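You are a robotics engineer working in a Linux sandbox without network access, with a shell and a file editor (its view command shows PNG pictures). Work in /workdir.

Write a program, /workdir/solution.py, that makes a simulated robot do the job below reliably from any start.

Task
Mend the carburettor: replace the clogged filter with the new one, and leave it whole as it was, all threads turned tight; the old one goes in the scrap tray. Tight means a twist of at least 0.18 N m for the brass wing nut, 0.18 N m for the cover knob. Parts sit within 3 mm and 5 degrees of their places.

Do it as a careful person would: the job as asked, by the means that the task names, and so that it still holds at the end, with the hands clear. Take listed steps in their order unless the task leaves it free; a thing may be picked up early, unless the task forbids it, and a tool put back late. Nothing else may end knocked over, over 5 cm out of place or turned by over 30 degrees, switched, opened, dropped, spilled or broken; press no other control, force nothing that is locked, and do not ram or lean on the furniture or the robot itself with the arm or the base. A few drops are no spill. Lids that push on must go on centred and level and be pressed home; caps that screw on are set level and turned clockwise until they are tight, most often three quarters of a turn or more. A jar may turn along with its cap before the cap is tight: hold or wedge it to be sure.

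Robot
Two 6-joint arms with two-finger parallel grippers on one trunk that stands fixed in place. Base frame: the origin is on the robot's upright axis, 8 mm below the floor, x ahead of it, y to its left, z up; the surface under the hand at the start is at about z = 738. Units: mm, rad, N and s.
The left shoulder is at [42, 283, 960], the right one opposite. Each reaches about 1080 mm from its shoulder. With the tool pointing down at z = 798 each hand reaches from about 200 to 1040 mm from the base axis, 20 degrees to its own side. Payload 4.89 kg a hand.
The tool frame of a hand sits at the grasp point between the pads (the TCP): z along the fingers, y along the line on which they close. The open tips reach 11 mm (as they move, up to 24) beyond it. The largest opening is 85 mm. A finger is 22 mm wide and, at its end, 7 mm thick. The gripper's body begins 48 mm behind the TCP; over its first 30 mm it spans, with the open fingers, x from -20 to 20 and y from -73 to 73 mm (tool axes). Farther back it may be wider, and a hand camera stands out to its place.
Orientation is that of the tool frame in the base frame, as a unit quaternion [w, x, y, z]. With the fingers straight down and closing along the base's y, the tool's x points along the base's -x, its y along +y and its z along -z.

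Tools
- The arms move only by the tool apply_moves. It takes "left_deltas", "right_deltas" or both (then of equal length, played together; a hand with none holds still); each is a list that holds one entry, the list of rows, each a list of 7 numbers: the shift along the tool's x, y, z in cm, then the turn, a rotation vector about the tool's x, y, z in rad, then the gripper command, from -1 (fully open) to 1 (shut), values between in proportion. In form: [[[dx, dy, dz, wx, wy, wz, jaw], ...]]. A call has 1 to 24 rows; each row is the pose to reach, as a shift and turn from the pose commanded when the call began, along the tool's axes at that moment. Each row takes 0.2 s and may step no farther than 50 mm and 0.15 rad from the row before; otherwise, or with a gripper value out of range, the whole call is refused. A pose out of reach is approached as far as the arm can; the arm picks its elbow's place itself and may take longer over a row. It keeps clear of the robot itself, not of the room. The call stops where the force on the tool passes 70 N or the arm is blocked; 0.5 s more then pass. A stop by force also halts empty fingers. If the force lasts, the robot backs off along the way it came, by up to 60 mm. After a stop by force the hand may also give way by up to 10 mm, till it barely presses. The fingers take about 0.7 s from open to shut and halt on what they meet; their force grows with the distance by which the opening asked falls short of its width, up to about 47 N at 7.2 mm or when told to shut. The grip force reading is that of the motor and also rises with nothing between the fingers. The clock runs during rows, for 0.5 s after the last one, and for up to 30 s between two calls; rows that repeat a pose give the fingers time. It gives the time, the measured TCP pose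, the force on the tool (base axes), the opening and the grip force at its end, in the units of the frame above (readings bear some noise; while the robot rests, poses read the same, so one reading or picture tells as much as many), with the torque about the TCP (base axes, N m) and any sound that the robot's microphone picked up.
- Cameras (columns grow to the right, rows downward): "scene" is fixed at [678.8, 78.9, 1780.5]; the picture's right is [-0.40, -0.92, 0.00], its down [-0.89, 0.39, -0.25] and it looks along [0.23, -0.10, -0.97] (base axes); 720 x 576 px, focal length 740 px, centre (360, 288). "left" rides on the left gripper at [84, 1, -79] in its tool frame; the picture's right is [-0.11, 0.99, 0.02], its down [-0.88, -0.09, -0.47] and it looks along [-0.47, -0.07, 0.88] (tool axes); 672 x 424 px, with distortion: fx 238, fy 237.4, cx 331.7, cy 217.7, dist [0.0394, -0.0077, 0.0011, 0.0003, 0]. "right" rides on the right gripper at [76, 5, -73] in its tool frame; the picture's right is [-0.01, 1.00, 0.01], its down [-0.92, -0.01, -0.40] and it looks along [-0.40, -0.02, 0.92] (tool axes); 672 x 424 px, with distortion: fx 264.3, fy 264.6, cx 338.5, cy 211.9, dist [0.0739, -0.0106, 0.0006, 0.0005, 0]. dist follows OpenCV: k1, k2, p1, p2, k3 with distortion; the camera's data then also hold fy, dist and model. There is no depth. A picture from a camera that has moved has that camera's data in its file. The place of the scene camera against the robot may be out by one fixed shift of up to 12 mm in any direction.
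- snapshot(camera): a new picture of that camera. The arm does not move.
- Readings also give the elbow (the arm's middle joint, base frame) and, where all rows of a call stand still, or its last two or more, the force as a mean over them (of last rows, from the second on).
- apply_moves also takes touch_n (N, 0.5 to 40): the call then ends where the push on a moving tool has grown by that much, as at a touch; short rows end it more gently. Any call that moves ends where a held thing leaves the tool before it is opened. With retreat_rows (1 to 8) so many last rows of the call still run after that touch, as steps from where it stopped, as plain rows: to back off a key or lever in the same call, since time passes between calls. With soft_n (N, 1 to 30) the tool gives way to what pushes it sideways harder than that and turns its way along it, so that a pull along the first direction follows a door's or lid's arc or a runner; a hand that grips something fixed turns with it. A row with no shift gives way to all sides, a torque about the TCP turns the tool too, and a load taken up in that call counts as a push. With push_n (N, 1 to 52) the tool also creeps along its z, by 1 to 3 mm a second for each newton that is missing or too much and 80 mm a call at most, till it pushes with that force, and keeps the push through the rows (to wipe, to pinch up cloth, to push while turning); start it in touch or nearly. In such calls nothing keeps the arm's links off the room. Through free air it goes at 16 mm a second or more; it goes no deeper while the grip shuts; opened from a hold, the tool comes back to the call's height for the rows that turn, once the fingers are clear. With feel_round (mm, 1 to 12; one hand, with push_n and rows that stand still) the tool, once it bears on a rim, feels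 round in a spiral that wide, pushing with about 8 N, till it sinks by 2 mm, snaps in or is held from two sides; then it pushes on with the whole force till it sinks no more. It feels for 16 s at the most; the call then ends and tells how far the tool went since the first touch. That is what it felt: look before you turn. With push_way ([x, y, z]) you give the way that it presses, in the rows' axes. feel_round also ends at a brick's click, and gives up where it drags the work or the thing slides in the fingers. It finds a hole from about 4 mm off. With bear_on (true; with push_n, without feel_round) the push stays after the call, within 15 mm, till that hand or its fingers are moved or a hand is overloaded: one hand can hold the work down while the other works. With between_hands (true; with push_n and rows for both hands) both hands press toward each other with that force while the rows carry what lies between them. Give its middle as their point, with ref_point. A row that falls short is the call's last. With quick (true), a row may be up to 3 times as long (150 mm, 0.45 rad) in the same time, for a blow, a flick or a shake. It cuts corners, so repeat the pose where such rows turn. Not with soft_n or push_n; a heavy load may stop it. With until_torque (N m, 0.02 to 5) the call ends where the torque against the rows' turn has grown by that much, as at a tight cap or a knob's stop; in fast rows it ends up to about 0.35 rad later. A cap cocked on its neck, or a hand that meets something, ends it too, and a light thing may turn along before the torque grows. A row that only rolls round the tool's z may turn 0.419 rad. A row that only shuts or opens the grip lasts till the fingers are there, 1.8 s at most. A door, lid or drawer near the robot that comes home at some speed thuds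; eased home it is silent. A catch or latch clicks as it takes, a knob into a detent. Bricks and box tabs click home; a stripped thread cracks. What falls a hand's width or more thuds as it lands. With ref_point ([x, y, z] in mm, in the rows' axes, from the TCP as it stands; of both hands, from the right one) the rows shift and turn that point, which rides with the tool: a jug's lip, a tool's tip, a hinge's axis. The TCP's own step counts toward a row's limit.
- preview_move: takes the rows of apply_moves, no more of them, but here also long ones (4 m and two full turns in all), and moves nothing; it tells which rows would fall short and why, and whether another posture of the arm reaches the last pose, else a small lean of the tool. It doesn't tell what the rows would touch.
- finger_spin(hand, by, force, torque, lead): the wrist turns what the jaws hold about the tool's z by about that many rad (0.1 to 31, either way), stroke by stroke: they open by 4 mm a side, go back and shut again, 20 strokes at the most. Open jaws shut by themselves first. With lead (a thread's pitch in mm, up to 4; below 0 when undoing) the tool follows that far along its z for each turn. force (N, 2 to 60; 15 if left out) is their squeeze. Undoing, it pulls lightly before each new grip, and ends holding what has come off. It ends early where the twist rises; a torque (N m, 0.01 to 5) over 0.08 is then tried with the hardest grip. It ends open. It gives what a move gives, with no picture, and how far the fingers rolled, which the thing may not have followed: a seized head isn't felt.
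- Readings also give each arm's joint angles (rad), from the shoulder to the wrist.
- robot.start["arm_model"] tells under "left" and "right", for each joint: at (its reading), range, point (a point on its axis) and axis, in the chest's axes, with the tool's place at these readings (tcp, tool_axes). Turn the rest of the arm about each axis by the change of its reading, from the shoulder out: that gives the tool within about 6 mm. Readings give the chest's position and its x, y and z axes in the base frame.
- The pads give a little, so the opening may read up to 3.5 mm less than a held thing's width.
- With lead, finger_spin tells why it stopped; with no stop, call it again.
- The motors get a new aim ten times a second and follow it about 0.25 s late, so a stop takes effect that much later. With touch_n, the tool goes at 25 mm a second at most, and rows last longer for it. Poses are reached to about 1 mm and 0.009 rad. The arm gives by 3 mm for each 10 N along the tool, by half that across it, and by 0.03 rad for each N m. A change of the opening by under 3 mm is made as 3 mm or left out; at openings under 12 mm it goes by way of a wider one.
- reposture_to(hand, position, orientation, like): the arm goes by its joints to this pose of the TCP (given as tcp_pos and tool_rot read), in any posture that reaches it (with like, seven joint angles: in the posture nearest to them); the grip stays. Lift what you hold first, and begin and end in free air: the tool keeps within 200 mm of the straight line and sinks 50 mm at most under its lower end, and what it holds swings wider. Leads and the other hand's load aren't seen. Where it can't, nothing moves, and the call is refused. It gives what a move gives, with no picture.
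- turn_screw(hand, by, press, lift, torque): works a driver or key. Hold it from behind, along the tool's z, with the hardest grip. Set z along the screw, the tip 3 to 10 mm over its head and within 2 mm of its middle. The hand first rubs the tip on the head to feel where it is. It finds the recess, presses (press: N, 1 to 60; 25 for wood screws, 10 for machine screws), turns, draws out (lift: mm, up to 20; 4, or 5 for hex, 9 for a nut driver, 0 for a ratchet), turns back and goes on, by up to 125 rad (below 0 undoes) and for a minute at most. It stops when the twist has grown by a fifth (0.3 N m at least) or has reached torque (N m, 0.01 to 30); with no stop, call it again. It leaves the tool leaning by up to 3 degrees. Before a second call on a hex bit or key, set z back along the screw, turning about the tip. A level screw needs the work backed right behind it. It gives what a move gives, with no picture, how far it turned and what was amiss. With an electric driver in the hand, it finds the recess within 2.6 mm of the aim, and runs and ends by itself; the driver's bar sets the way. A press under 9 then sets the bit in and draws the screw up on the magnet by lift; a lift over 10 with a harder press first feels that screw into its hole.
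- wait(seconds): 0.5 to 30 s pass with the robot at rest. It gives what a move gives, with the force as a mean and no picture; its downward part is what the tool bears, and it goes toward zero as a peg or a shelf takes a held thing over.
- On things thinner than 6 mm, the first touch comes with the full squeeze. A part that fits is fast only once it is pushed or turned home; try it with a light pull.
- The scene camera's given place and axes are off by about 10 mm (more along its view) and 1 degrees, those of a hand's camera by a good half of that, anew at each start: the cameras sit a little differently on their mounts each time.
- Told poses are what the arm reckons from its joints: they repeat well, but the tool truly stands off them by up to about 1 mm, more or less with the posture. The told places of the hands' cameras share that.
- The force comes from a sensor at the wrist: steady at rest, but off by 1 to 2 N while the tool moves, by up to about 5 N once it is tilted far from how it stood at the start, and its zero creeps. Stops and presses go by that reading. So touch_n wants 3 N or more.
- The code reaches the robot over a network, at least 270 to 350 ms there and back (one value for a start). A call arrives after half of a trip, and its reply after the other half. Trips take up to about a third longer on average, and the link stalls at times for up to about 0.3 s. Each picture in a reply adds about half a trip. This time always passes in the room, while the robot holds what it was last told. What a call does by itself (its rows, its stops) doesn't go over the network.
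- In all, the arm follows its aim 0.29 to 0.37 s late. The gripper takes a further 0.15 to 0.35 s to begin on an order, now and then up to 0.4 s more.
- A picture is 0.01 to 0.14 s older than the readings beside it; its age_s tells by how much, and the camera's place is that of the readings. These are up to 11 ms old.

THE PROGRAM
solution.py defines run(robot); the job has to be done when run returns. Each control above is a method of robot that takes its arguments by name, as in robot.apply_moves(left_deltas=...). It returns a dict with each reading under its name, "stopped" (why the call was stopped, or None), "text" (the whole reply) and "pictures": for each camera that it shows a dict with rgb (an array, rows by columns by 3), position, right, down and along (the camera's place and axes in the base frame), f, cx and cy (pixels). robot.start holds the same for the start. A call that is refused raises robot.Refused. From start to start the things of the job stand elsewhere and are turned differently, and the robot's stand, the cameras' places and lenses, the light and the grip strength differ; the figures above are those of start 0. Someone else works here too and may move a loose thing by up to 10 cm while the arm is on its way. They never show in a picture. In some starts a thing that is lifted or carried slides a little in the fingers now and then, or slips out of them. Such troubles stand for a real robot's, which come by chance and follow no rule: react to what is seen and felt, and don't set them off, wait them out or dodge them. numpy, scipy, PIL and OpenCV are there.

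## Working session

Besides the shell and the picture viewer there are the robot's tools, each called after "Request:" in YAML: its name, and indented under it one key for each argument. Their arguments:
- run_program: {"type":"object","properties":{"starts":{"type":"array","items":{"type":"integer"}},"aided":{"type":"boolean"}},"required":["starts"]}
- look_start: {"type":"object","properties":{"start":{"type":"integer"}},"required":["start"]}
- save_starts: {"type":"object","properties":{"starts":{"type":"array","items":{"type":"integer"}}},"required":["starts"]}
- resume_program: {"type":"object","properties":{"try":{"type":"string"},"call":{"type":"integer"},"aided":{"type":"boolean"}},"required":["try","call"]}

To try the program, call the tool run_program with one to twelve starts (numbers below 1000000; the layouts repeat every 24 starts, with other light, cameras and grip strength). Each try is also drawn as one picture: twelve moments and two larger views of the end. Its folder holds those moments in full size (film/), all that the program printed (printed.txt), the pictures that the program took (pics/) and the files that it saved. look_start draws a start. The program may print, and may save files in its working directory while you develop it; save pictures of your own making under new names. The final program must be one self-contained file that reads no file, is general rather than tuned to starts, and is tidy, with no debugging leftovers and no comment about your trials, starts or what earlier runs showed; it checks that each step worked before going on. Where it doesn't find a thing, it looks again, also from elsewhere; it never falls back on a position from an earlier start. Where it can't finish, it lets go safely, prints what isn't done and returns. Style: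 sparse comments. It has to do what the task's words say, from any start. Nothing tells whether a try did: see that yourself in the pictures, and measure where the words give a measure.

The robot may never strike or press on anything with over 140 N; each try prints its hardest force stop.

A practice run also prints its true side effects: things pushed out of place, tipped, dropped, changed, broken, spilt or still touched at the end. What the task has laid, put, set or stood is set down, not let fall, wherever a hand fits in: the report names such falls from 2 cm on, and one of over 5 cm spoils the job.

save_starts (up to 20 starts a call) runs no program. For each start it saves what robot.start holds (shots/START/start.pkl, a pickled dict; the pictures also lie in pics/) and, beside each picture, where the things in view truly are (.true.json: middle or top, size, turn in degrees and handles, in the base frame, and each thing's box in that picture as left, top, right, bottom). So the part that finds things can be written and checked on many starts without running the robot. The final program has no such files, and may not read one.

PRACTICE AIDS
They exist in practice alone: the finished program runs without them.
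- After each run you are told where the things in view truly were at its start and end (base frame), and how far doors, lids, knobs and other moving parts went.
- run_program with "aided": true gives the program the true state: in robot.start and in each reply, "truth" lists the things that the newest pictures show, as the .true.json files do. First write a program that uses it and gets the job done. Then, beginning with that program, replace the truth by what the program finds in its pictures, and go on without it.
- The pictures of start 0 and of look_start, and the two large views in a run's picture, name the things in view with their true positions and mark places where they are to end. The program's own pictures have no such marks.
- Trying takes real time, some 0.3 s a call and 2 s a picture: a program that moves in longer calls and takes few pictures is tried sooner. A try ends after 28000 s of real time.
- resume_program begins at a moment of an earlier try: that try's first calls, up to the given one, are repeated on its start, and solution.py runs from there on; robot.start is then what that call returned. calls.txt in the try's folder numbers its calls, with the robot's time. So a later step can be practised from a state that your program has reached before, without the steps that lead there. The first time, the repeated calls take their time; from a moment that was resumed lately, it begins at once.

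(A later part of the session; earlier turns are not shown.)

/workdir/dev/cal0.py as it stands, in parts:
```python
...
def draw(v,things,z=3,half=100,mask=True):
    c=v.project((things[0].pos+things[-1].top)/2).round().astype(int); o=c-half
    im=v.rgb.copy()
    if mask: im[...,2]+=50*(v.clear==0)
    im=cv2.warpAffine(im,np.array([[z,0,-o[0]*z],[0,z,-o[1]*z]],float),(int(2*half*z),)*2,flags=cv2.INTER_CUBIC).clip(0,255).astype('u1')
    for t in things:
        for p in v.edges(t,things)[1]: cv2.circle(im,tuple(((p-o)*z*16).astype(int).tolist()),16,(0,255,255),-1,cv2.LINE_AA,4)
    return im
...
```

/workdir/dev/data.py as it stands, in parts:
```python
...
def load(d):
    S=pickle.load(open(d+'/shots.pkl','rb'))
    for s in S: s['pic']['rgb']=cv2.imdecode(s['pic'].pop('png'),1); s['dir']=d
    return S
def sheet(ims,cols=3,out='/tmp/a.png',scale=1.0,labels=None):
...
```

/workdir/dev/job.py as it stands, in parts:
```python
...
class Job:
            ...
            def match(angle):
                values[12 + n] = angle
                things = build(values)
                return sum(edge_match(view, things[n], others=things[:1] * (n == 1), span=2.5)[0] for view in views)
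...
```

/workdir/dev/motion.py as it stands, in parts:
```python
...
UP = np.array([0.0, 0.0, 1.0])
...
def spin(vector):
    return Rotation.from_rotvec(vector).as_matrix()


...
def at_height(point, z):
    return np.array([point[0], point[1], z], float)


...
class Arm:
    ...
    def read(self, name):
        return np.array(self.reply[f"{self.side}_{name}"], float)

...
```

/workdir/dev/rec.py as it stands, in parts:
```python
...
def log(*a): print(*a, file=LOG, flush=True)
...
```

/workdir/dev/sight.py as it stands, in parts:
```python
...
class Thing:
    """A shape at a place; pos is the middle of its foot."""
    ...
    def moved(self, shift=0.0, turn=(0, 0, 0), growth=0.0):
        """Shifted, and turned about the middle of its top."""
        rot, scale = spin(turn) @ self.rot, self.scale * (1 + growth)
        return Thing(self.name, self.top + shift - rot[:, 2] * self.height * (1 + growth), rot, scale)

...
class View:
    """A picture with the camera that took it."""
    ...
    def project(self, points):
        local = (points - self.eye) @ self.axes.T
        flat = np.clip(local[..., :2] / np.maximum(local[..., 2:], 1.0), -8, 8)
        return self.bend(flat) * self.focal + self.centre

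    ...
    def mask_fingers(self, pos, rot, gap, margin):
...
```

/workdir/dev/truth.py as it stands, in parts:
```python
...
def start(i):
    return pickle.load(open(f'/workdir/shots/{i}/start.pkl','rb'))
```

```bash
cd /workdir && for d in runs/02[01]_*; do echo "=== $d"; grep -E 'FREE|PUT|TWISTS|bias|BASE|set down|heard' $d/log.txt | cut -c1-120 | sed 's/  */ /g' | sed 's/set down at \(-\?[0-9]*\.[0-9]\)[0-9]*/sd \1/' | tr '\n' ';'; echo; done
```

```text
=== runs/020_start3
bias [-0.56 0.44 -0.93] 1.0074803888451278;FREE knob 7;sd 0.7;sd 0.5;FREE nut 12;sd 1.0;sd 0.7;sd -0.1;PUT new filter 0 short 0.7;PUT plate 0 short -0.4;PUT nut 0 short 0.8;TWISTS nut 12 [0.15 0.19 0.15 0.12 0.13 0.23 0.29 0.29 0.47 0.46];PUT cover 0 short 0.2;PUT knob 0 short 1.6;TWISTS knob 8 [0.18 0.24 0.33 0.39 0.47];
=== runs/020_start5
bias [-0.68 0.47 -1.43] 1.0532202866354097;FREE knob 4;sd 1.5;sd 1.1;FREE nut 12;sd 2.0;sd 1.3;sd -0.3;PUT new filter 0 short 1.2;PUT plate 0 short -0.2;PUT nut 0 short 1.8;TWISTS nut 14 [0.2 0.25 0.42 0.54];PUT cover 0 short 0.3;PUT knob 0 short -0.4;TWISTS knob 6 [0.03 0.22 0.18 0.45 0.41];
=== runs/021_start0
bias [-0.48 0.37 1.02] 1.0012523621315232;FREE knob 6;sd 0.4;sd 0.2;FREE nut 10;sd -0.4;sd 0.2;sd 0.1;PUT new filter 0 short -0.0;PUT plate 0 short 0.0;
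=== runs/021_start10
bias [-0.12 -0.3 -1.7 ] 0.938241254575061;FREE knob 6;sd -0.1;sd 0.2;FREE nut 11;sd 0.5;sd 0.6;sd 0.3;sd 1.0;PUT new filter 0 short 0.3;PUT plate 0 short 0.0;
=== runs/021_start1006
bias [-0.14 0.43 -1.25] 0.9247290859046079;FREE knob 7;sd 0.5;sd -0.0;FREE nut 14;sd -0.1;sd 0.5;sd 0.3;
=== runs/021_start1011
bias [-0.12 0.22 -0.72] 1.0035189653096415;FREE knob 7;sd -0.2;sd 0.6;FREE nut 12;sd 2.5;sd 0.4; #208 t387 r n8 [122.2 278.65 44.34 -0.14 0. 0.38 -0.29] p [838.3, -219.3, 937.1] q6 -2.663 F [-1.0, 0.1, ;
=== runs/021_start1022
bias [-0.57 -0.22 -0.26] 0.9824273715411759;FREE knob 7;sd 1.2;sd 0.6;FREE nut 11;sd 1.1;sd 0.3;sd 6.6;PUT new filter 0 short 4.3;PUT new filter 1 short 0.7;PUT plate 0 short 0.1;PUT nut 0 short 4.9;PUT nut 1 short 2.6;PUT nut 2 short 2.6;PUT nut 3 short 2.6;
=== runs/021_start12
bias [-0.04 -0.32 -0.23] 1.047322210181715;FREE knob 7;sd 1.6;sd 0.2;FREE nut 9;sd 3.7;
=== runs/021_start17
bias [ 0.17 -0.27 -1.41] 0.9018715538123352;FREE knob 6;sd -0.0;sd 0.7;FREE nut 11;sd -0.3;sd 0.6;sd 0.6;sd 0.0;PUT new filter 0 short -0.6;PUT plate 0 short 0.3;PUT nut 0 short 0.1;TWISTS nut 13 [0.12 0.18 0.27 0.29 0.43 0.41];PUT cover 0 short 10.8;PUT cover 1 short 0.6;BASE MOVED;PUT knob 0 short 3.6;PUT knob 1 short -0.4;TWISTS knob 6 [0.12 0.22 0.28 0.31 0.35 0.48];
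=== runs/021_start18
bias [ 0.3 -0.14 -0.19] 0.9571298979023498;FREE knob 7;sd 1.5;sd 0.3;FREE nut 14;sd 1.4;sd 0.4;sd -1.2;PUT new filter 0 short 0.6;PUT plate 0 short 0.0;PUT nut 0 short 3.0;PUT nut 1 short 3.0;PUT nut 2 short 3.1;PUT nut 3 short 2.9;
=== runs/021_start2
bias [-0.02 -0.44 -2. ] 0.9422325490552746;FREE knob 6;sd 1.1;sd 0.2;FREE nut 9;sd 1.3;sd 0.9;sd -0.6;PUT new filter 0 short 0.7;PUT plate 0 short 0.1;PUT nut 0 short 0.9;TWISTS nut 12 [0.16 0.23 0.21 0.17 0.12 0.05 0.13 0.28 0.37 0.4 ];PUT cover 0 short -0.2;PUT knob 0 short 0.3;TWISTS knob 6 [0.16 0.16 0.29 0.32 0.35 0.41];
=== runs/021_start20
bias [-0.4 0.57 -1.11] 0.9838515338991031;FREE knob 5;sd 0.5;sd 6.7;FREE nut 6;sd 0.4;
=== runs/021_start21
bias [-0.33 0.6 -0.4 ] 0.9879408020632493;FREE knob 6;sd 0.6;sd 0.5;FREE nut 10;sd 0.9;sd 0.2;sd 0.2;sd 0.7;PUT new filter 0 short 0.6;
=== runs/021_start9
bias [-0.05 0.34 -1.33] 0.9632735573036023;FREE knob 7;sd 1.0;sd 0.4;FREE nut 9;sd 0.7;sd 0.5;sd 0.5;sd 0.2;PUT new filter 0 short -0.4;PUT plate 0 short 0.1;PUT nut 0 short 1.1;TWISTS nut 13 [0.22 0.28 0.34 0.29 0.25 0.22 0.17 0.31 0.44];PUT cover 0 short 0.1;PUT knob 0 short 0.7;TWISTS knob 7 [0.1 0.21 0.28 0.37 0.28 0.26 0.46];BASE MOVED;
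```

```bash
cd /workdir && for s in 10 1006 1022 18 17 9; do echo "=== $s"; grep -E '^      T|=====' runs/021_start$s/log.txt | python3 -c "
import sys,re
last={}
for l in sys.stdin:
    if '=====' in l: print(l.strip(), end=' | '); continue
    m=re.match(r'\s+T (.*) \[(-?\d+), (-?\d+), (-?\d+)\] yaw (-?\d+) tilt (\d+)',l)
    n=m[1]; v=tuple(map(int,m.groups()[1:]))
    if n in last:
        o=last[n]
        if (o[2]<800 and abs(v[2]-o[2])<2 and max(abs(o[0]-v[0]),abs(o[1]-v[1]))>2) or ('carb' in n and (abs(o[3]-v[3])>0 )) or v[4]>1: print('\n   ',n,o,'->',v)
    last[n]=v
"; echo; done
```

```text
=== 10
===== off knob | 
    cover knob (738, -30, 745, 179, 0) -> (741, -23, 746, 179, 6)
===== off cover | ===== off nut | ===== off plate | ===== old filter | ===== new filter | ===== on plate | ===== on nut | 
=== 1006
===== off knob | 
    mower carburettor (882, 230, 799, -105, 0) -> (882, 229, 799, -104, 0)

    cover knob (712, 331, 741, -122, 0) -> (712, 338, 740, -123, 0)
===== off cover | ===== off nut | ===== off plate | ===== old filter | 
=== 1022
===== off knob | 
    cover knob (683, -14, 734, -27, 0) -> (680, -21, 735, -28, 5)
===== off cover | ===== off nut | ===== off plate | ===== old filter | ===== new filter | ===== on plate | ===== on nut | 
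=== 18
===== off knob | ===== off cover | ===== off nut | ===== off plate | ===== old filter | ===== new filter | ===== on plate | ===== on nut | 
=== 17
===== off knob | ===== off cover | ===== off nut | ===== off plate | ===== old filter | 
    clogged filter (730, 32, 749, -71, 0) -> (673, 50, 749, -71, 0)

    clogged filter (673, 50, 749, -71, 0) -> (661, 53, 749, -70, 0)
===== new filter | ===== on plate | ===== on nut | ===== on cover | 
    mower carburettor (909, 231, 791, -53, 0) -> (913, 232, 791, -54, 0)

    new filter (909, 232, 795, -154, 0) -> (913, 232, 795, -155, 0)
===== on knob | 
    mower carburettor (913, 232, 791, -54, 0) -> (913, 231, 791, -55, 0)

=== 9
===== off knob | 
    mower carburettor (808, 90, 792, -89, 0) -> (808, 91, 792, -88, 0)
===== off cover | ===== off nut | ===== off plate | ===== old filter | ===== new filter | ===== on plate | ===== on nut | ===== on cover | ===== on knob | 
    mower carburettor (808, 91, 792, -88, 0) -> (807, 91, 792, -89, 0)

    mower carburettor (807, 91, 792, -89, 0) -> (808, 91, 792, -91, 0)

    mower carburettor (808, 91, 792, -91, 0) -> (807, 91, 792, -93, 0)

    mower carburettor (807, 91, 792, -93, 0) -> (808, 91, 792, -94, 0)
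```

```bash
cd /workdir && cat dev/data.py dev/cal0.py dev/tune.py; cat > dev/slides.py <<'E'
import pickle,glob,sys,numpy as np
np.set_printoptions(suppress=True,precision=1,linewidth=200)
TRUE = {"old filter": "clogged filter", "new filter": "new filter", "plate": "filter end plate", "nut": "brass wing nut", "cover": "air filter cover", "knob": "cover knob"}
for d in sorted(glob.glob(sys.argv[1])):
    S=pickle.load(open(d+'/shots.pkl','rb')); ref=None
    for i,s in enumerate(S):
        h=s.get('held')
        if not h: ref=None; continue
        t=[x for x in s['truth'] if x['name']==TRUE[h['name']]]
        if not t: continue
        t=t[0]; p,R=s['tool']; rel=R.T@(np.array(t['centre'])-p); yaw=(t['yaw']-np.degrees(np.arctan2(-R[0,1],R[1,1])))
        if ref is None: ref=rel,yaw,t['tilt']; continue
        dy=(yaw-ref[1]+180)%360-180
        if np.abs(rel-ref[0]).max()>1.6 or abs(dy)>2 or abs(t['tilt']-ref[2])>1.5:
            print(d[5:],i,s['tag'],'shift in tool',rel-ref[0],'dyaw %.0f'%dy,'tilt',ref[2],t['tilt']); ref=rel,yaw,t['tilt']
E
python3 dev/slides.py 'runs/02[01]_*'
```

```text
import pickle, glob, cv2, numpy as np
def load(d):
    S=pickle.load(open(d+'/shots.pkl','rb'))
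    for s in S: s['pic']['rgb']=cv2.imdecode(s['pic'].pop('png'),1); s['dir']=d
    return S
def sheet(ims,cols=3,out='/tmp/a.png',scale=1.0,labels=None):
    ims=[cv2.resize(np.ascontiguousarray(i),None,fx=scale,fy=scale,interpolation=cv2.INTER_AREA if scale<1 else cv2.INTER_CUBIC) for i in ims]
    h=max(i.shape[0] for i in ims); w=max(i.shape[1] for i in ims)
    W=np.zeros((h*((len(ims)+cols-1)//cols),w*min(cols,len(ims)),3),'u1')
    for j,i in enumerate(ims):
        if i.ndim==2: i=np.dstack([i]*3)
        if labels: i=cv2.putText(i.copy(),str(labels[j]),(3,14),0,0.5,(0,255,255),1)
        W[(j//cols)*h:(j//cols)*h+i.shape[0],(j%cols)*w:(j%cols)*w+i.shape[1]]=i
    cv2.imwrite(out,W[...,::-1])
import sys; sys.path.insert(0,'/workdir/dev')
from data import *
for f in ('motion','sight','shapes'): exec(open(f'/workdir/dev/{f}.py').read())
np.set_printoptions(suppress=True,precision=2,linewidth=200)
def mkview(s,fix=np.zeros(9),margin=6):
    st=s['state'];h=s['cam']
    hand=None if h=='scene' else (np.array(st[h+'_tcp_pos']),Rotation.from_quat(np.roll(st[h+'_tool_rot'],-1)).as_matrix(),st[h+'_finger_gap'],margin)
    return View(s['pic'],fix,hand)
def redness(v):
    r,g,b=np.moveaxis(v.rgb,-1,0); return ramp(r/(np.maximum(g,b)+8),1.7,2.3)
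def draw(v,things,z=3,half=100,mask=True):
    c=v.project((things[0].pos+things[-1].top)/2).round().astype(int); o=c-half
    im=v.rgb.copy()
    if mask: im[...,2]+=50*(v.clear==0)
    im=cv2.warpAffine(im,np.array([[z,0,-o[0]*z],[0,z,-o[1]*z]],float),(int(2*half*z),)*2,flags=cv2.INTER_CUBIC).clip(0,255).astype('u1')
    for t in things:
        for p in v.edges(t,things)[1]: cv2.circle(im,tuple(((p-o)*z*16).astype(int).tolist()),16,(0,255,255),-1,cv2.LINE_AA,4)
    return im
def assembly(views,foot,x):
    for v in views: v.adjust(np.r_[x[:6],x[13:16]])
    s=0.97+x[10]; top=foot+x[6:9]+UP*140; p=top-UP*144*s
    return [Thing('base',p,spin(UP*x[9]),s),Thing('cover',p+UP*D['seat']*s,scale=s),Thing('knob',p+UP*(135*s+x[12]),spin(UP*x[11]),s)]
SP=[4,4,4,.008,.008,.008,30,30,15,9,.05,9,1.5,1,1,.005]
def calibrate(views,foot):
    B=lambda x: assembly(views,foot,x)
    x,q,n=fit(views,lambda x:B(x)[1:2],SP,[40,25,12,6],images=[redness(v) for v in views])
    for k,j,ang,reaches in ((9,0,np.arange(0,np.pi,.05),[6,3]),(11,2,np.arange(0,np.pi/3,.1),[3,2,1.5])):
        sc=[]
        for a in ang:
            x[k]=a; T=B(x); sc.append(sum(edge_match(v,T[j],others=T[1:2] if j==0 else (),span=2.5)[0] for v in views[::3]))
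        x[k]=ang[np.argmax(sc)]
        x,q,n=fit(views,lambda x:B(x)[:j+2],SP,reaches,x)
    return x,q,n,B(x)
if __name__=='__main__':
    import time
    out={};ims=[]
    for d in sorted(glob.glob('runs/01[89]*')):
        S=load(d); c=S[0]['T']['mower carburettor']; kn=S[0]['T']['cover knob']; foot=at_height(c['centre'],c['foot_top_z'][0])
        views=[mkview(s) for s in S if s['tag']=='cal']; t=time.time()
        f0=foot+np.random.uniform(-8,8,3)
        x,q,n,T=calibrate(views,f0)
        m,w,_=fit.last
        h=S[13]['cam']
        print(d[5:],'fix',x[:3],x[3:6]*1000,'err',T[0].pos-foot,'top %.1f touch %.1f'%(T[2].top[2]-kn['foot_top_z'][1],S[13]['state'][h+'_tcp_pos'][2]-T[2].top[2]),'s %.3f %.3f'%(T[0].scale,c['size'][0]/155),'yaw %.1f'%wrap(np.degrees(T[0].yaw)-c['yaw'],180),q.mean(0),'mad %.2f'%np.median(np.abs(m[w>.5])),'%.1fs'%(time.time()-t))
        out[d]=(f0,x)
        E=[]
        for v in views:
            v.blockers=T
            E.append([fit([v],lambda y:[T[j].moved([y[0],y[1],0],UP*y[2])],[3,3,.05],[2,1.5])[0][:2] if not setattr(v,'blockers',[t for t in T if t is not T[j]] if j==0 else []) else 0 for j in (0,2)])
        E=np.array(E); print('    base',np.hypot(*E[:,0].T),'knob',np.hypot(*E[:,1].T))
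        if d[-2:] in('21','17'): ims+=[draw(views[k],T,2.6,110) for k in (0,3,8)]
    pickle.dump(out,open('/tmp/cal.pkl','wb')); sheet(ims,3)
from scipy.spatial import cKDTree
def tune(problems, keys, iters=4, reaches=(3,2), prior=3.0):
    """problems: [views, build, spread, x]; adjusts D[keys]."""
    global SHAPES
    for it in range(iters):
        H=np.zeros((len(keys),)*2); g=np.zeros(len(keys)); mads=[];qs=[]
        base=make_shapes(D); alt=[make_shapes({**D,k:D[k]+0.3*u}) for k,u in keys.items()]
        for P in problems:
            SHAPES=base
            views,build,spread,x=P; spread=np.array(spread,float)
            x,q,n=fit(views,build,spread,reaches,x); P[3]=x; qs.append((q*n).sum(0)/np.maximum(1,n.sum(0)))
            miss,w,marks=fit.last
            def misses(t):
                T=build(t); return np.concatenate([np.sum((v.project(T[n].outward(l))-goal)*nm,1) for v,n,l,goal,nm,_ in marks])
            free=np.flatnonzero(spread)
            A=np.stack([(misses(x+1e-3*spread*(np.arange(len(x))==k))-miss)*1e3 for k in free],1)
            T=build(x); px=[v.project(T[n].outward(l)) for v,n,l,*_ in marks]
            cols=[]
            for (k,u),sh in zip(keys.items(),alt):
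                SHAPES=sh; D[k]+=0.3*u; T=build(x); D[k]-=0.3*u; col=[]
                for (v,n,l,goal,nm,_),p in zip(marks,px):
                    if not len(l): continue
                    l2=np.concatenate([s.edges(T[n].inward(v.eye))[0] for s in T[n].solids])
                    j=cKDTree(l2).query(l)[1]
                    dd=np.sum((v.project(T[n].outward(l2[j]))-p)*nm,1)
                    col.append(np.where(np.abs(dd)<1.6,dd,0)/0.3)
                cols.append(np.concatenate(col))
            Bm=np.stack(cols,1); tr=w/(1+(miss/0.8)**2)**2
            AA=A.T*tr@A+np.eye(len(free)); AB=A.T*tr@Bm
            H+=Bm.T*tr@Bm-AB.T@np.linalg.solve(AA,AB); g+=Bm.T@(tr*miss)-AB.T@np.linalg.solve(AA,A.T@(tr*miss)+x[free]/spread[free])
            mads.append(np.median(np.abs(miss[w>.5])))
        st=-np.linalg.solve(H+np.eye(len(keys))*prior,g)
        print(it,'mad %.3f'%np.nanmean(mads),np.mean(qs,0) if len({len(q) for q in qs})==1 else '')
        for (k,u),d in zip(keys.items(),st): D[k]+=np.clip(d,-1.5,1.5)*u
    SHAPES=make_shapes(D)
    print({k:round(float(D[k]),3) for k in keys})
021_start10 24 over place knob shift in tool [ 0.3  1.6 -0.1] dyaw -0 tilt 0 0
021_start1011 41 over place nut shift in tool [-0.2  0.   3.1] dyaw 5 tilt 0 1
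021_start1022 52 tray shift in tool [-3.5  0.5  5. ] dyaw 0 tilt 0 0
021_start12 25 over place knob shift in tool [-0.7  0.9 -0.2] dyaw 7 tilt 0 0
021_start17 27 over place cover shift in tool [-0.4  0.7 -0.6] dyaw 4 tilt 0 0
021_start17 78 over stud cover shift in tool [-1.2 -0.9  0.2] dyaw 5 tilt 0 1
021_start18 25 over place knob shift in tool [ 0.5 -0.2 -0.2] dyaw 4 tilt 0 0
021_start20 29 over place cover shift in tool [-3.2 -0.4  5.9] dyaw -1 tilt 0 0
```

```bash
cd /workdir && f(){ cut -c1-260 | sed 's/  */ /g; s/stopped in row/STOP/; s/the force on the tool changed.*/touch/'; }; grep -B8 -A3 -m1 'cover knob \[741' runs/021_start10/log.txt | f; echo; grep -B6 -A8 -m1 'clogged filter \[673' runs/021_start17/log.txt | f; echo; grep -B22 -A8 -m1 'PUT cover 0' runs/021_start17/log.txt | f
```

```text
 #87 t160 l n4 [ -0. -0. 126.98 0. 0. 0. 0.4 ] p [737.9, -31.0, 780.8] q6 0.0 F [1.3, 0.0, -0.6] M [-0.01, 0.18, 0.0] g 30.8 57.6 
 T cover knob [738, -30, 764] yaw 179 tilt 0 [755, 772]
 #88 snap left over place knob (shot 24)
 T cover knob [738, -30, 763] yaw 179 tilt 0 [755, 772]
 #89 t163 l n7 [ 0. 0. 23.22 0. 0. 0. 0.4 ] {'touch_n': 3.5} p [737.9, -31.1, 762.4] q6 0.002 F [1.0, -0.6, -0.2] M [0.04, 0.13, 0.01] g 30.8 57.5 ["STOP 7 (left hand): touch
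 T cover knob [738, -30, 745] yaw 179 tilt 0 [736, 754]
set down at -0.17852022614056295
 #90 t165 l n1 [ 0. 0. 0. 0. 0. 0. -0.11] p [737.8, -31.0, 762.4] q6 0.002 F [0.94, -0.49, -0.66] M [0.07, 0.13, 0.01] g 47.3 0.0 
 T cover knob [741, -23, 746] yaw 179 tilt 6 [735, 757]
 #91 t166 l n2 [ 0. 0. -45. 0. 0. -0. -0.11] p [737.7, -31.0, 806.8] q6 0.002 F [1.0, 0.1, -0.6] M [-0.03, 0.13, -0.01] g 47.3 0.1 
 T cover knob [741, -23, 745] yaw 179 tilt 0 [736, 754]
 #92 snap left left knob (shot 25)

 #204 t384 l n2 [ 15.43 0. -42.27 0. 0. 0. -0.65] p [726.8, 34.5, 817.2] q6 2.646 F [0.4, 0.2, -0.2] M [-0.05, 0.0, -0.05] g 70.5 0.1 
 #205 snap left left old filter (shot 50)
 #206 t386 l n2 [ 23.87 0. -65.39 0. 0. 0. -0.65] p [726.4, 34.6, 886.7] q6 2.646 F [0.5, -0.1, -0.1] M [-0.02, 0.03, -0.03] g 70.5 0.1 
 #207 t389 l n12 [-343.47 -86.14 -288.78 0.1 -0.34 -0.58 -0.65] p [499.6, 400.2, 1039.5] q6 2.646 F [0.1, -0.2, -0.3] M [0.03, 0.0, 0.0] g 70.5 0.0 
 #208 t394 r n13 [-106.47 -473.68 153.49 0.26 0.72 -0.65 -0.7 ] p [721.0, 33.0, 888.1] q6 -2.716 F [-0.9, 3.3, -1.1] M [-0.39, -0.19, -0.28] g 72.4 0.1 
 #209 t395 r n2 [-47.31 -0. 50.79 0. 0. 0. -0.7 ] p [721.1, 32.2, 818.6] q6 -2.716 F [-0.4, 3.2, -1.0] M [-0.37, -0.13, -0.24] g 72.4 0.0 
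 T clogged filter [673, 50, 749] yaw -71 tilt 0 [725, 772]
 #210 snap right locate old filter (shot 51)
 T clogged filter [661, 53, 749] yaw -70 tilt 0 [725, 772]
 #211 t398 r n2 [ 47.31 0. -50.79 0. 0. 0. -0.7 ] p [721.5, 33.1, 887.6] q6 -2.716 F [-0.9, 3.1, -1.1] M [-0.37, -0.18, -0.25] g 72.4 0.0 
 #212 t399 r n2 [-50.46 -19.62 -47.01 0.04 0. -0.05 -0.7 ] p [652.9, 53.3, 886.9] q6 -2.71 F [-0.1, 3.1, -0.8] M [-0.34, -0.08, -0.24] g 72.4 0.0 
 #213 t400 r n2 [-47.93 0. 51.45 0. 0. 0. -0.7 ] p [653.0, 53.7, 817.2] q6 -2.71 F [-0.4, 3.1, -1.2] M [-0.35, -0.14, -0.25] g 72.4 0.0 
 #214 snap right locate old filter (shot 52)
 #215 t404 r n2 [-29.31 0. 31.46 -0. -0. 0. -0.7 ] {'touch_n': 6} p [652.8, 53.8, 774.4] q6 -2.71 F [-0.3, 3.2, -0.4] M [-0.37, -0.05, -0.25] g 72.4 0.1 
 #216 t405 r n1 [-1.75 1.48 2.75 0. 0. 0. -0.7 ] p [653.9, 52.4, 771.1] q6 -2.712 F [-0.5, 2.8, -0.8] M [-0.32, -0.11, -0.21] g 72.4 0.0 

 #342 t642 l n4 [ 47.76 0. -130.83 0. 0. 0. 0.12] p [725.1, 540.7, 950.4] q6 2.669 F [0.7, 0.2, -0.4] M [-0.02, 0.04, -0.05] g 42.8 31.2 
 T air filter cover [729, 541, 902] yaw -25 tilt 0 [865, 940]
 #343 t645 l n9 [184.92 298.08 66.44 -0.16 0. 0.44 0.12] p [904.5, 232.3, 951.2] q6 2.656 F [-0.5, 0.8, -0.2] M [-0.11, -0.12, -0.05] g 42.0 27.1 
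 T air filter cover [907, 231, 903] yaw -48 tilt 1 [865, 941]
 #344 snap left over stud cover (shot 78)
 T air filter cover [907, 231, 902] yaw -47 tilt 1 [864, 940]
track [0.11 0.05 0. ] [[0.99]] [[119]]
 #345 t647 l n1 [-0.3 -0.5 1.49 0. 0. 0. 0.12] p [905.2, 233.0, 949.2] q6 2.656 F [-0.3, 0.5, 0.0] M [-0.08, -0.07, -0.04] g 42.0 28.0 
 T air filter cover [908, 232, 901] yaw -47 tilt 1 [863, 939]
 #346 t648 l n1 [-0.45 0.77 1.43 -0. 0. 0. 0.12] p [905.1, 231.9, 948.1] q6 2.658 F [-0.4, 0.7, -0.3] M [-0.1, -0.1, -0.04] g 42.0 27.7 
 T air filter cover [908, 231, 900] yaw -47 tilt 1 [862, 938]
 #347 t649 l n1 [-0.9 -0.23 1.27 0. 0. 0. 0.12] p [904.1, 232.0, 947.0] q6 2.658 F [-0.1, 0.8, -0.4] M [-0.11, -0.05, -0.05] g 42.0 27.5 
 T air filter cover [907, 231, 899] yaw -47 tilt 1 [861, 937]
steered [ 0.77 0.31 -136.85]
 #348 t653 l n2 [-23.35 0. 63.96 0. 0. 0. 0.12] {'touch_n': 5} p [904.4, 232.0, 878.7] q6 2.658 F [0.0, 0.7, 0.0] M [-0.09, -0.03, -0.05] g 42.0 27.3 
 T air filter cover [907, 231, 830] yaw -47 tilt 1 [792, 868]
 #349 snap left near seat cover (shot 79)
 #350 t655 l n1 [-0.56 -0.95 1.39 0. 0. 0. 0.12] p [904.8, 233.1, 877.5] q6 2.656 F [0.1, 0.5, -0.1] M [-0.08, -0.02, -0.05] g 42.0 27.7 
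 T air filter cover [907, 232, 829] yaw -47 tilt 1 [791, 867]
steered [ 0.06 -0.29 -142.29]
 #351 t656 l n8 [-8.77 0. 24.03 -0. 0. 0. 0.12] {'touch_n': 4} p [906.2, 232.3, 867.7] q6 2.656 F [4.2, -0.6, -1.4] M [-0.11, -0.14, -0.04] g 42.0 27.8 ["STOP 5 (left hand): touch
 T air filter cover [909, 231, 820] yaw -47 tilt 1 [782, 857]
PUT cover 0 short 10.8
 #352 snap left blocked cover (shot 80)
 #353 t675 l n4 [0. 0. 0. 0. 0. 0. 0.12] {'push_n': 8, 'feel_round': 4} p [911.0, 232.0, 857.3] q6 2.637 F [-2.58, 2.71, 6.61] M [-0.08, 0.01, -0.03] g 42.0 27.0 ['the left tool went since the first touch: [3.6, 0.6, -0.1]']
 T mower carburettor [913, 232, 791] yaw -54 tilt 0 [725, 856]
 T new filter [913, 232, 795] yaw -155 tilt 0 [772, 818]
 T air filter cover [914, 231, 809] yaw -48 tilt 0 [772, 847]
 #354 t677 l n2 [-1.87 0.05 5.08 -0.01 0. -0. 0.12] {'touch_n': 4} p [911.2, 232.2, 857.5] q6 2.637 F [-0.5, 1.3, 1.3] M [0.0, -0.05, -0.03] g 42.0 27.2 ["STOP 2 (left hand): touch
 T air filter cover [913, 231, 809] yaw -48 tilt 0 [772, 847]
PUT cover 1 short 0.6
```

```bash
cd /workdir && cat > dev/threads.py <<'E'
import sys,re,glob
for d in sorted(glob.glob(sys.argv[1])):
    txt=open(d+'/log.txt').read(); out=d[5:]
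    for name,T,below in (('knob','cover knob','air filter cover'),('nut','brass wing nut','filter end plate')):
        b=re.search(r'T %s .* \[(\d+), (\d+)\]\n'%below,txt); seat=int(b[2])
        def seq(t): return [(int(m[1]),int(m[2])-seat) for m in re.finditer(r'T %s .* yaw (-?\d+) tilt \d+ \[(\d+),'%T,t)]
        off=seq(txt[:txt.find('FREE '+name)]); k=re.search(r'FREE %s (\d+)'%name,txt)
        out+='\n   %s off(%s) '%(name,k and k[1])+''.join('%x'%max(0,min(15,z)) for y,z in off)+' yaw0 %d'%off[0][0]
        i=txt.find('PUT '+name)
        if i>0:
            j=txt.find('TWISTS '+name); on=seq(txt[:i])[-1:]+seq(txt[i:j]); out+='  on '+''.join('%x'%max(0,min(15,z)) for y,z in on)+' yawput %d end %d'%(on[0][0],on[-1][0])
    print(out)
E
python3 dev/threads.py 'runs/02[01]_*'; grep -h "short by" runs/02[01]_*/log.txt | cut -c1-250 | head; python3 - <<'E'
import pickle,pprint
s=pickle.load(open('/workdir/shots/0/start.pkl','rb'))
for h in ('left','right'):
    m=s['arm_model'][h]
    print(h, m if not isinstance(m,dict) else '')
    if isinstance(m,dict):
        for k,v in m.items():
            if isinstance(v,list) and isinstance(v[0],dict):
                for j in v: print('  ',j)
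            else: print(' ',k,v)
print(s.keys())
E
```

```text
020_start3
   knob off(7) 11111123456677c yaw0 98  on 766543211000000 yawput 155 end 38
   nut off(12) 000012234456677d yaw0 -171  on 776655433211000000000 yawput -162 end 104
020_start5
   knob off(4) 2222223456b yaw0 78  on 6543321000000 yawput -75 end 127
   nut off(12) 111111233455677899e yaw0 99  on 99877655433211000000 yawput 169 end -140
021_start0
   knob off(6) 000001234456b yaw0 -107
   nut off(10) 0000011233445667c yaw0 -106
021_start10
   knob off(6) 111112334567b yaw0 86
   nut off(11) 00000112234455677c yaw0 -118
021_start1006
   knob off(7) 0000012234566b yaw0 172
   nut off(14) 00000112234455677888d yaw0 -104
021_start1011
   knob off(7) 1111112345667c yaw0 98
   nut off(12) 000000012234456677c yaw0 -171
021_start1022
   knob off(7) 0000012344566c yaw0 -65
   nut off(11) 222222334556678899e yaw0 141  on b9 yawput -7 end -7
021_start12
   knob off(7) 0001112345677c yaw0 -5
   nut off(9) 222222344566788a yaw0 179
021_start17
   knob off(6) 0000001223459 yaw0 -53  on 954332100000000 yawput 57 end 150
   nut off(11) 11111122344556678d yaw0 -23  on 776654433221000000000 yawput 177 end -17
021_start18
   knob off(7) 1111122345677c yaw0 -150
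   nut off(14) 000001122344566778999d yaw0 -70  on 9 yawput -13 end -13
021_start2
   knob off(6) 000000123455a yaw0 -62  on 54432110000000 yawput 46 end -175
   nut off(9) 222222234455677c yaw0 16  on 77665443321100000000 yawput 163 end -158
021_start20
   knob off(5) 22222345567c yaw0 -132
   nut off(6) 222223445667b yaw0 75
021_start21
   knob off(6) 0000000123344555a yaw0 -111
   nut off(10) 22222234455677899e yaw0 -112
021_start9
   knob off(7) 0000001234455a yaw0 -89  on 5543211000000000 yawput -31 end 22
   nut off(9) 222223345566788d yaw0 59  on 8877655443221100000 yawput -14 end 178
left 
  at [0.13265, 0.31922, 0.00017, 1.41983, 1.73974, 1.5708, 0.13265]
  range [[-2.96706, 2.96706], [-1.65806, 1.95477], [0.0, 0.0], [0.03491, 2.86234], [-1.15192, 4.76475], [-2.96706, 2.96706], [-3.05433, 3.05433]]
  point [[60.0, 420.0, 0.0], [41.7, 283.2, 0.0], [41.7, 283.2, 0.0], [191.3, 395.4, 403.5], [574.3, 344.3, 337.9], [557.5, 218.4, 337.9], [656.7, 205.2, 237.9]]
  axis [[0.0, 0.0, -1.0], [0.1323, 0.9912, 0.0], [0.0, 0.0, 0.0], [0.1323, 0.9912, 0.0], [-0.1323, -0.9912, 0.0], [0.9912, -0.1323, 0.0007], [-0.0006, 0.0002, 1.0]]
  slides [False, False, False, False, False, False, False]
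  tcp [656.8, 205.1, 95.9]
  tool_axes [[-1.0, 0.0001, -0.0006], [0.0001, 1.0, -0.0002], [0.0006, -0.0002, -1.0]]
right 
  at [0.11973, 0.2508, 0.0, 1.57987, 1.83294, 1.5701, 0.11764]
  range [[-2.96706, 2.96706], [-1.65806, 1.95477], [0.0, 0.0], [0.03491, 2.86234], [-1.15192, 4.76475], [-2.96706, 2.96706], [-3.05433, 3.05433]]
  point [[60.0, -420.0, 0.0], [43.5, -283.0, 0.0], [43.5, -283.0, 0.0], [163.9, -400.5, 411.7], [540.0, -355.2, 311.0], [524.8, -229.1, 311.0], [624.3, -217.1, 211.2]]
  axis [[0.0, 0.0, 1.0], [-0.1194, 0.9928, 0.0], [0.0, 0.0, 0.0], [-0.1194, 0.9928, 0.0], [0.1194, -0.9928, 0.0], [-0.9928, -0.1194, -0.0023], [0.0022, 0.001, -1.0]]
  slides [False, False, False, False, False, False, False]
  tcp [624.6, -216.9, 69.2]
  tool_axes [[-1.0, -0.0021, -0.0022], [-0.0021, 1.0, 0.001], [0.0022, 0.001, -1.0]]
dict_keys(['stopped', 'text', 'clock', 'left_tcp_pos', 'left_tool_rot', 'left_wrist_force', 'left_moment', 'left_finger_gap', 'left_grasp_force', 'left_joint angles', 'left_elbow', 'right_tcp_pos', 'right_tool_rot', 'right_wrist_force', 'right_moment', 'right_finger_gap', 'right_grasp_force', 'right_joint angles', 'right_elbow', 'chest position', 'chest axes', 'pictures', 'arm_model'])
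```

```bash
cd /workdir && cat > /tmp/v.py <<'E'
import sys; sys.path.insert(0,'dev')
from data import *
S=load('runs/021_start9')
print([(i,s['tag']) for i,s in enumerate(S) if not s['tag'].startswith('cal')])
E
python3 /tmp/v.py | tr -d "'" ; cat > /tmp/v.py <<'E'
import sys; sys.path.insert(0,'dev')
from data import *
S=load('runs/021_start9')
def last(t,k=-1): return [s for s in S if s['tag']==t][k]
i0=lambda t:[i for i,s in enumerate(S) if s['tag']==t][-1]
L=[last('locate nut',0),last('locate plate',0),last('locate old filter',0),S[i0('taken new filter')-1],last('over stud new filter'),last('near seat new filter'),S[i0('taken plate')-1],last('over stud plate'),S[i0('taken nut')-1],last('over stud nut'),last('locate nut',-2),S[i0('taken cover')-1],last('over stud cover'),S[i0('taken knob')-1],last('over stud knob'),last('tray',0)]
sheet([s['pic']['rgb'][60:,110:560] for s in L],4,labels=[s['tag'] for s in L])
E
python3 /tmp/v.py
```

```text
[(0, ), (1, ), (2, ), (17, locate knob), (18, cracked knob), (19, locate knob), (20, locate knob), (21, locate knob), (22, locate knob), (23, lifted knob), (24, over place knob), (25, left knob), (26, locate cover), (27, taken cover), (28, lifted cover), (29, over place cover), (30, left cover), (31, locate nut), (32, cracked nut), (33, locate nut), (34, locate nut), (35, locate nut), (36, locate nut), (37, locate nut), (38, lifted nut), (39, over place nut), (40, left nut), (41, locate plate), (42, taken plate), (43, lifted plate), (44, over place plate), (45, left plate), (46, locate old filter), (47, taken old filter), (48, lifted old filter), (49, tray), (50, tray), (51, over place old filter), (52, left old filter), (53, locate new filter), (54, locate new filter), (55, taken new filter), (56, over place new filter), (57, left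 new filter), (58, locate new filter), (59, taken new filter), (60, over stud new filter), (61, near seat new filter), (62, locate new filter), (63, locate plate), (64, taken plate), (65, over stud plate), (66, locate plate), (67, locate nut), (68, taken nut), (69, over stud nut), (70, locate nut), (71, locate nut), (72, locate nut), (73, locate nut), (74, locate nut), (75, locate nut), (76, locate cover), (77, taken cover), (78, over stud cover), (79, near seat cover), (80, locate cover), (81, locate knob), (82, taken knob), (83, over stud knob), (84, locate knob), (85, locate knob), (86, locate knob), (87, locate knob), (88, locate knob)]
```

View /tmp/a.png

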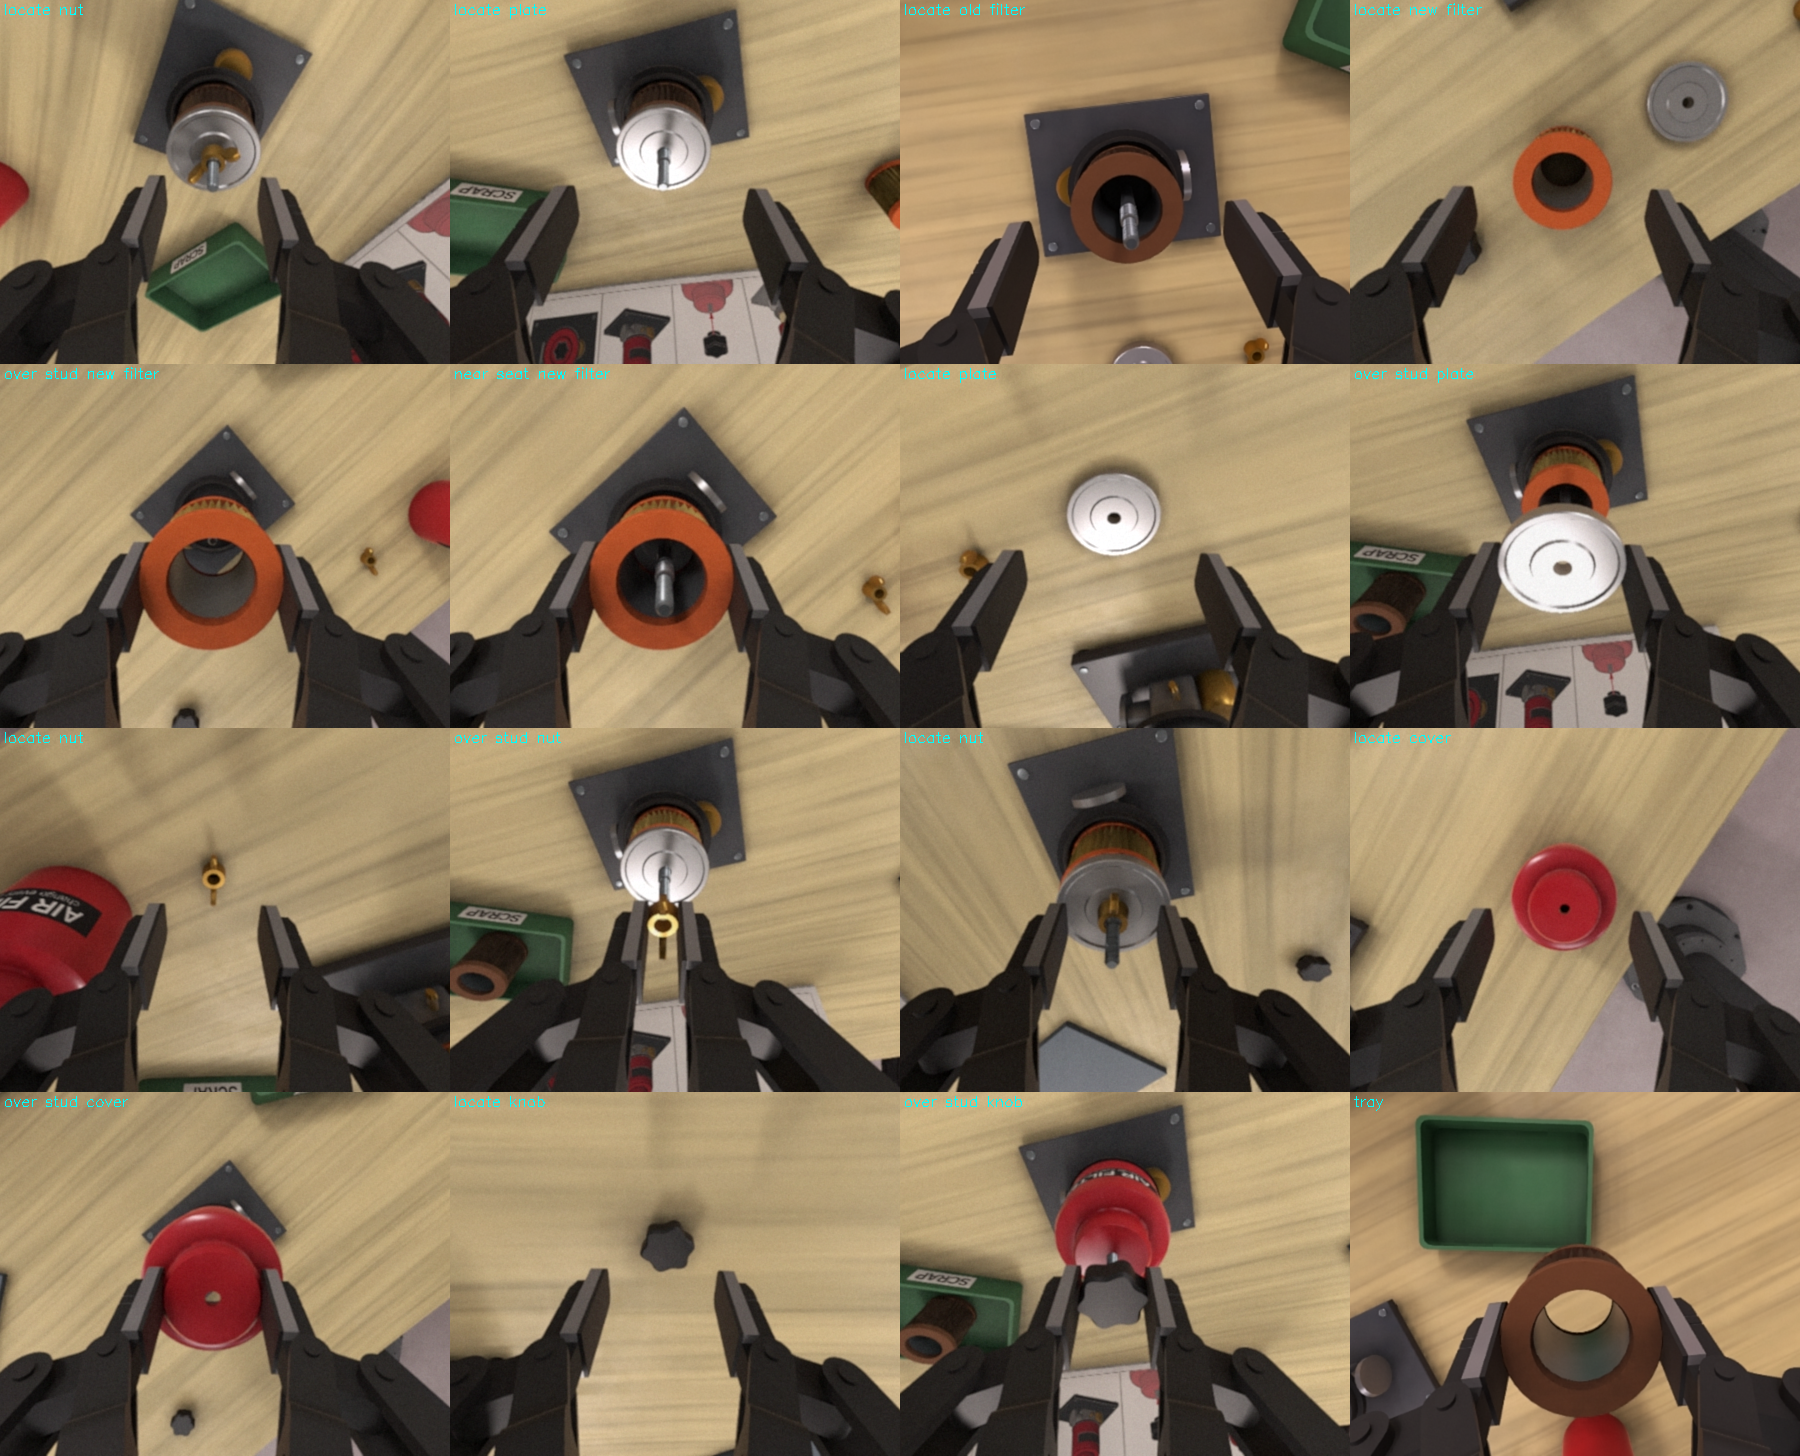

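```bash
cd /workdir && cat > dev/off.py <<'E'
__name__='x'; exec(open('/workdir/dev/cal0.py').read())
TRUE = {"old filter": "clogged filter", "new filter": "new filter", "plate": "filter end plate", "nut": "brass wing nut", "cover": "air filter cover", "knob": "cover knob","base": "mower carburettor", "tray": "scrap tray"}
SEAT = {"old filter": 51.85, "new filter": 51.85, "plate": 103.6, "nut": 111.8, "cover": 51.85, "knob": 135.0}
def V(s,margin=1.5):
    v=View(s['pic'],s['fix']); v.mask_fingers(*s['tool'],s['state'][s['cam']+'_finger_gap'],margin); return v
def TH(d): return Thing(d['name'],d['pos'],d['rot'],d['scale'])
def tru(s,name):
    t=[x for x in s['truth'] if x['name']==TRUE[name] and 'centre' in x]
    t=t[0] if t else s['T'].get(TRUE[name])
    return t and Thing(name,at_height(t['centre'],t['foot_top_z'][0]),spin(UP*np.radians(t['yaw'])),s['base']['scale'])
E
cat > /tmp/v.py <<'E'
exec(open('dev/off.py').read())
S=load('runs/021_start2')
ims=[]
N=[s for s in S if s['tag'].endswith('nut')]
for s in [N[0],N[1],N[3]]+[s for s in N if s['tag'] in('over place nut','left nut','taken nut')]:
    t=tru(s,'nut'); v=V(s); ims.append((draw(v,[t],4.2,36,False),draw(v,[t.moved([0,0,0])][:1],4.2,36,False)))
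    c=v.project((t.pos+t.top)/2).round().astype(int); ims[-1]=(cv2.resize(s['pic']['rgb'][c[1]-36:c[1]+36,c[0]-36:c[0]+36],(302,302),interpolation=cv2.INTER_CUBIC),ims[-1][0])
row3=[]
for tag,n,h in (('over place plate','plate',70),('left plate','plate',56),('over place new filter','new filter',90),('left new filter','new filter',64),('locate old filter','old filter',80)):
    s=[s for s in S if s['tag']==tag] or [s for s in S if s['tag']=='taken '+n]; s=s[0]; row3.append(draw(V(s),[tru(s,n)],151/h,h,False))
row3.append(cv2.resize(S[-1]['pic']['rgb'],(302,242)))
sheet([a for a,b in ims]+[b for a,b in ims]+row3,6)
E
python3 /tmp/v.py
```

```text
(no output)
```

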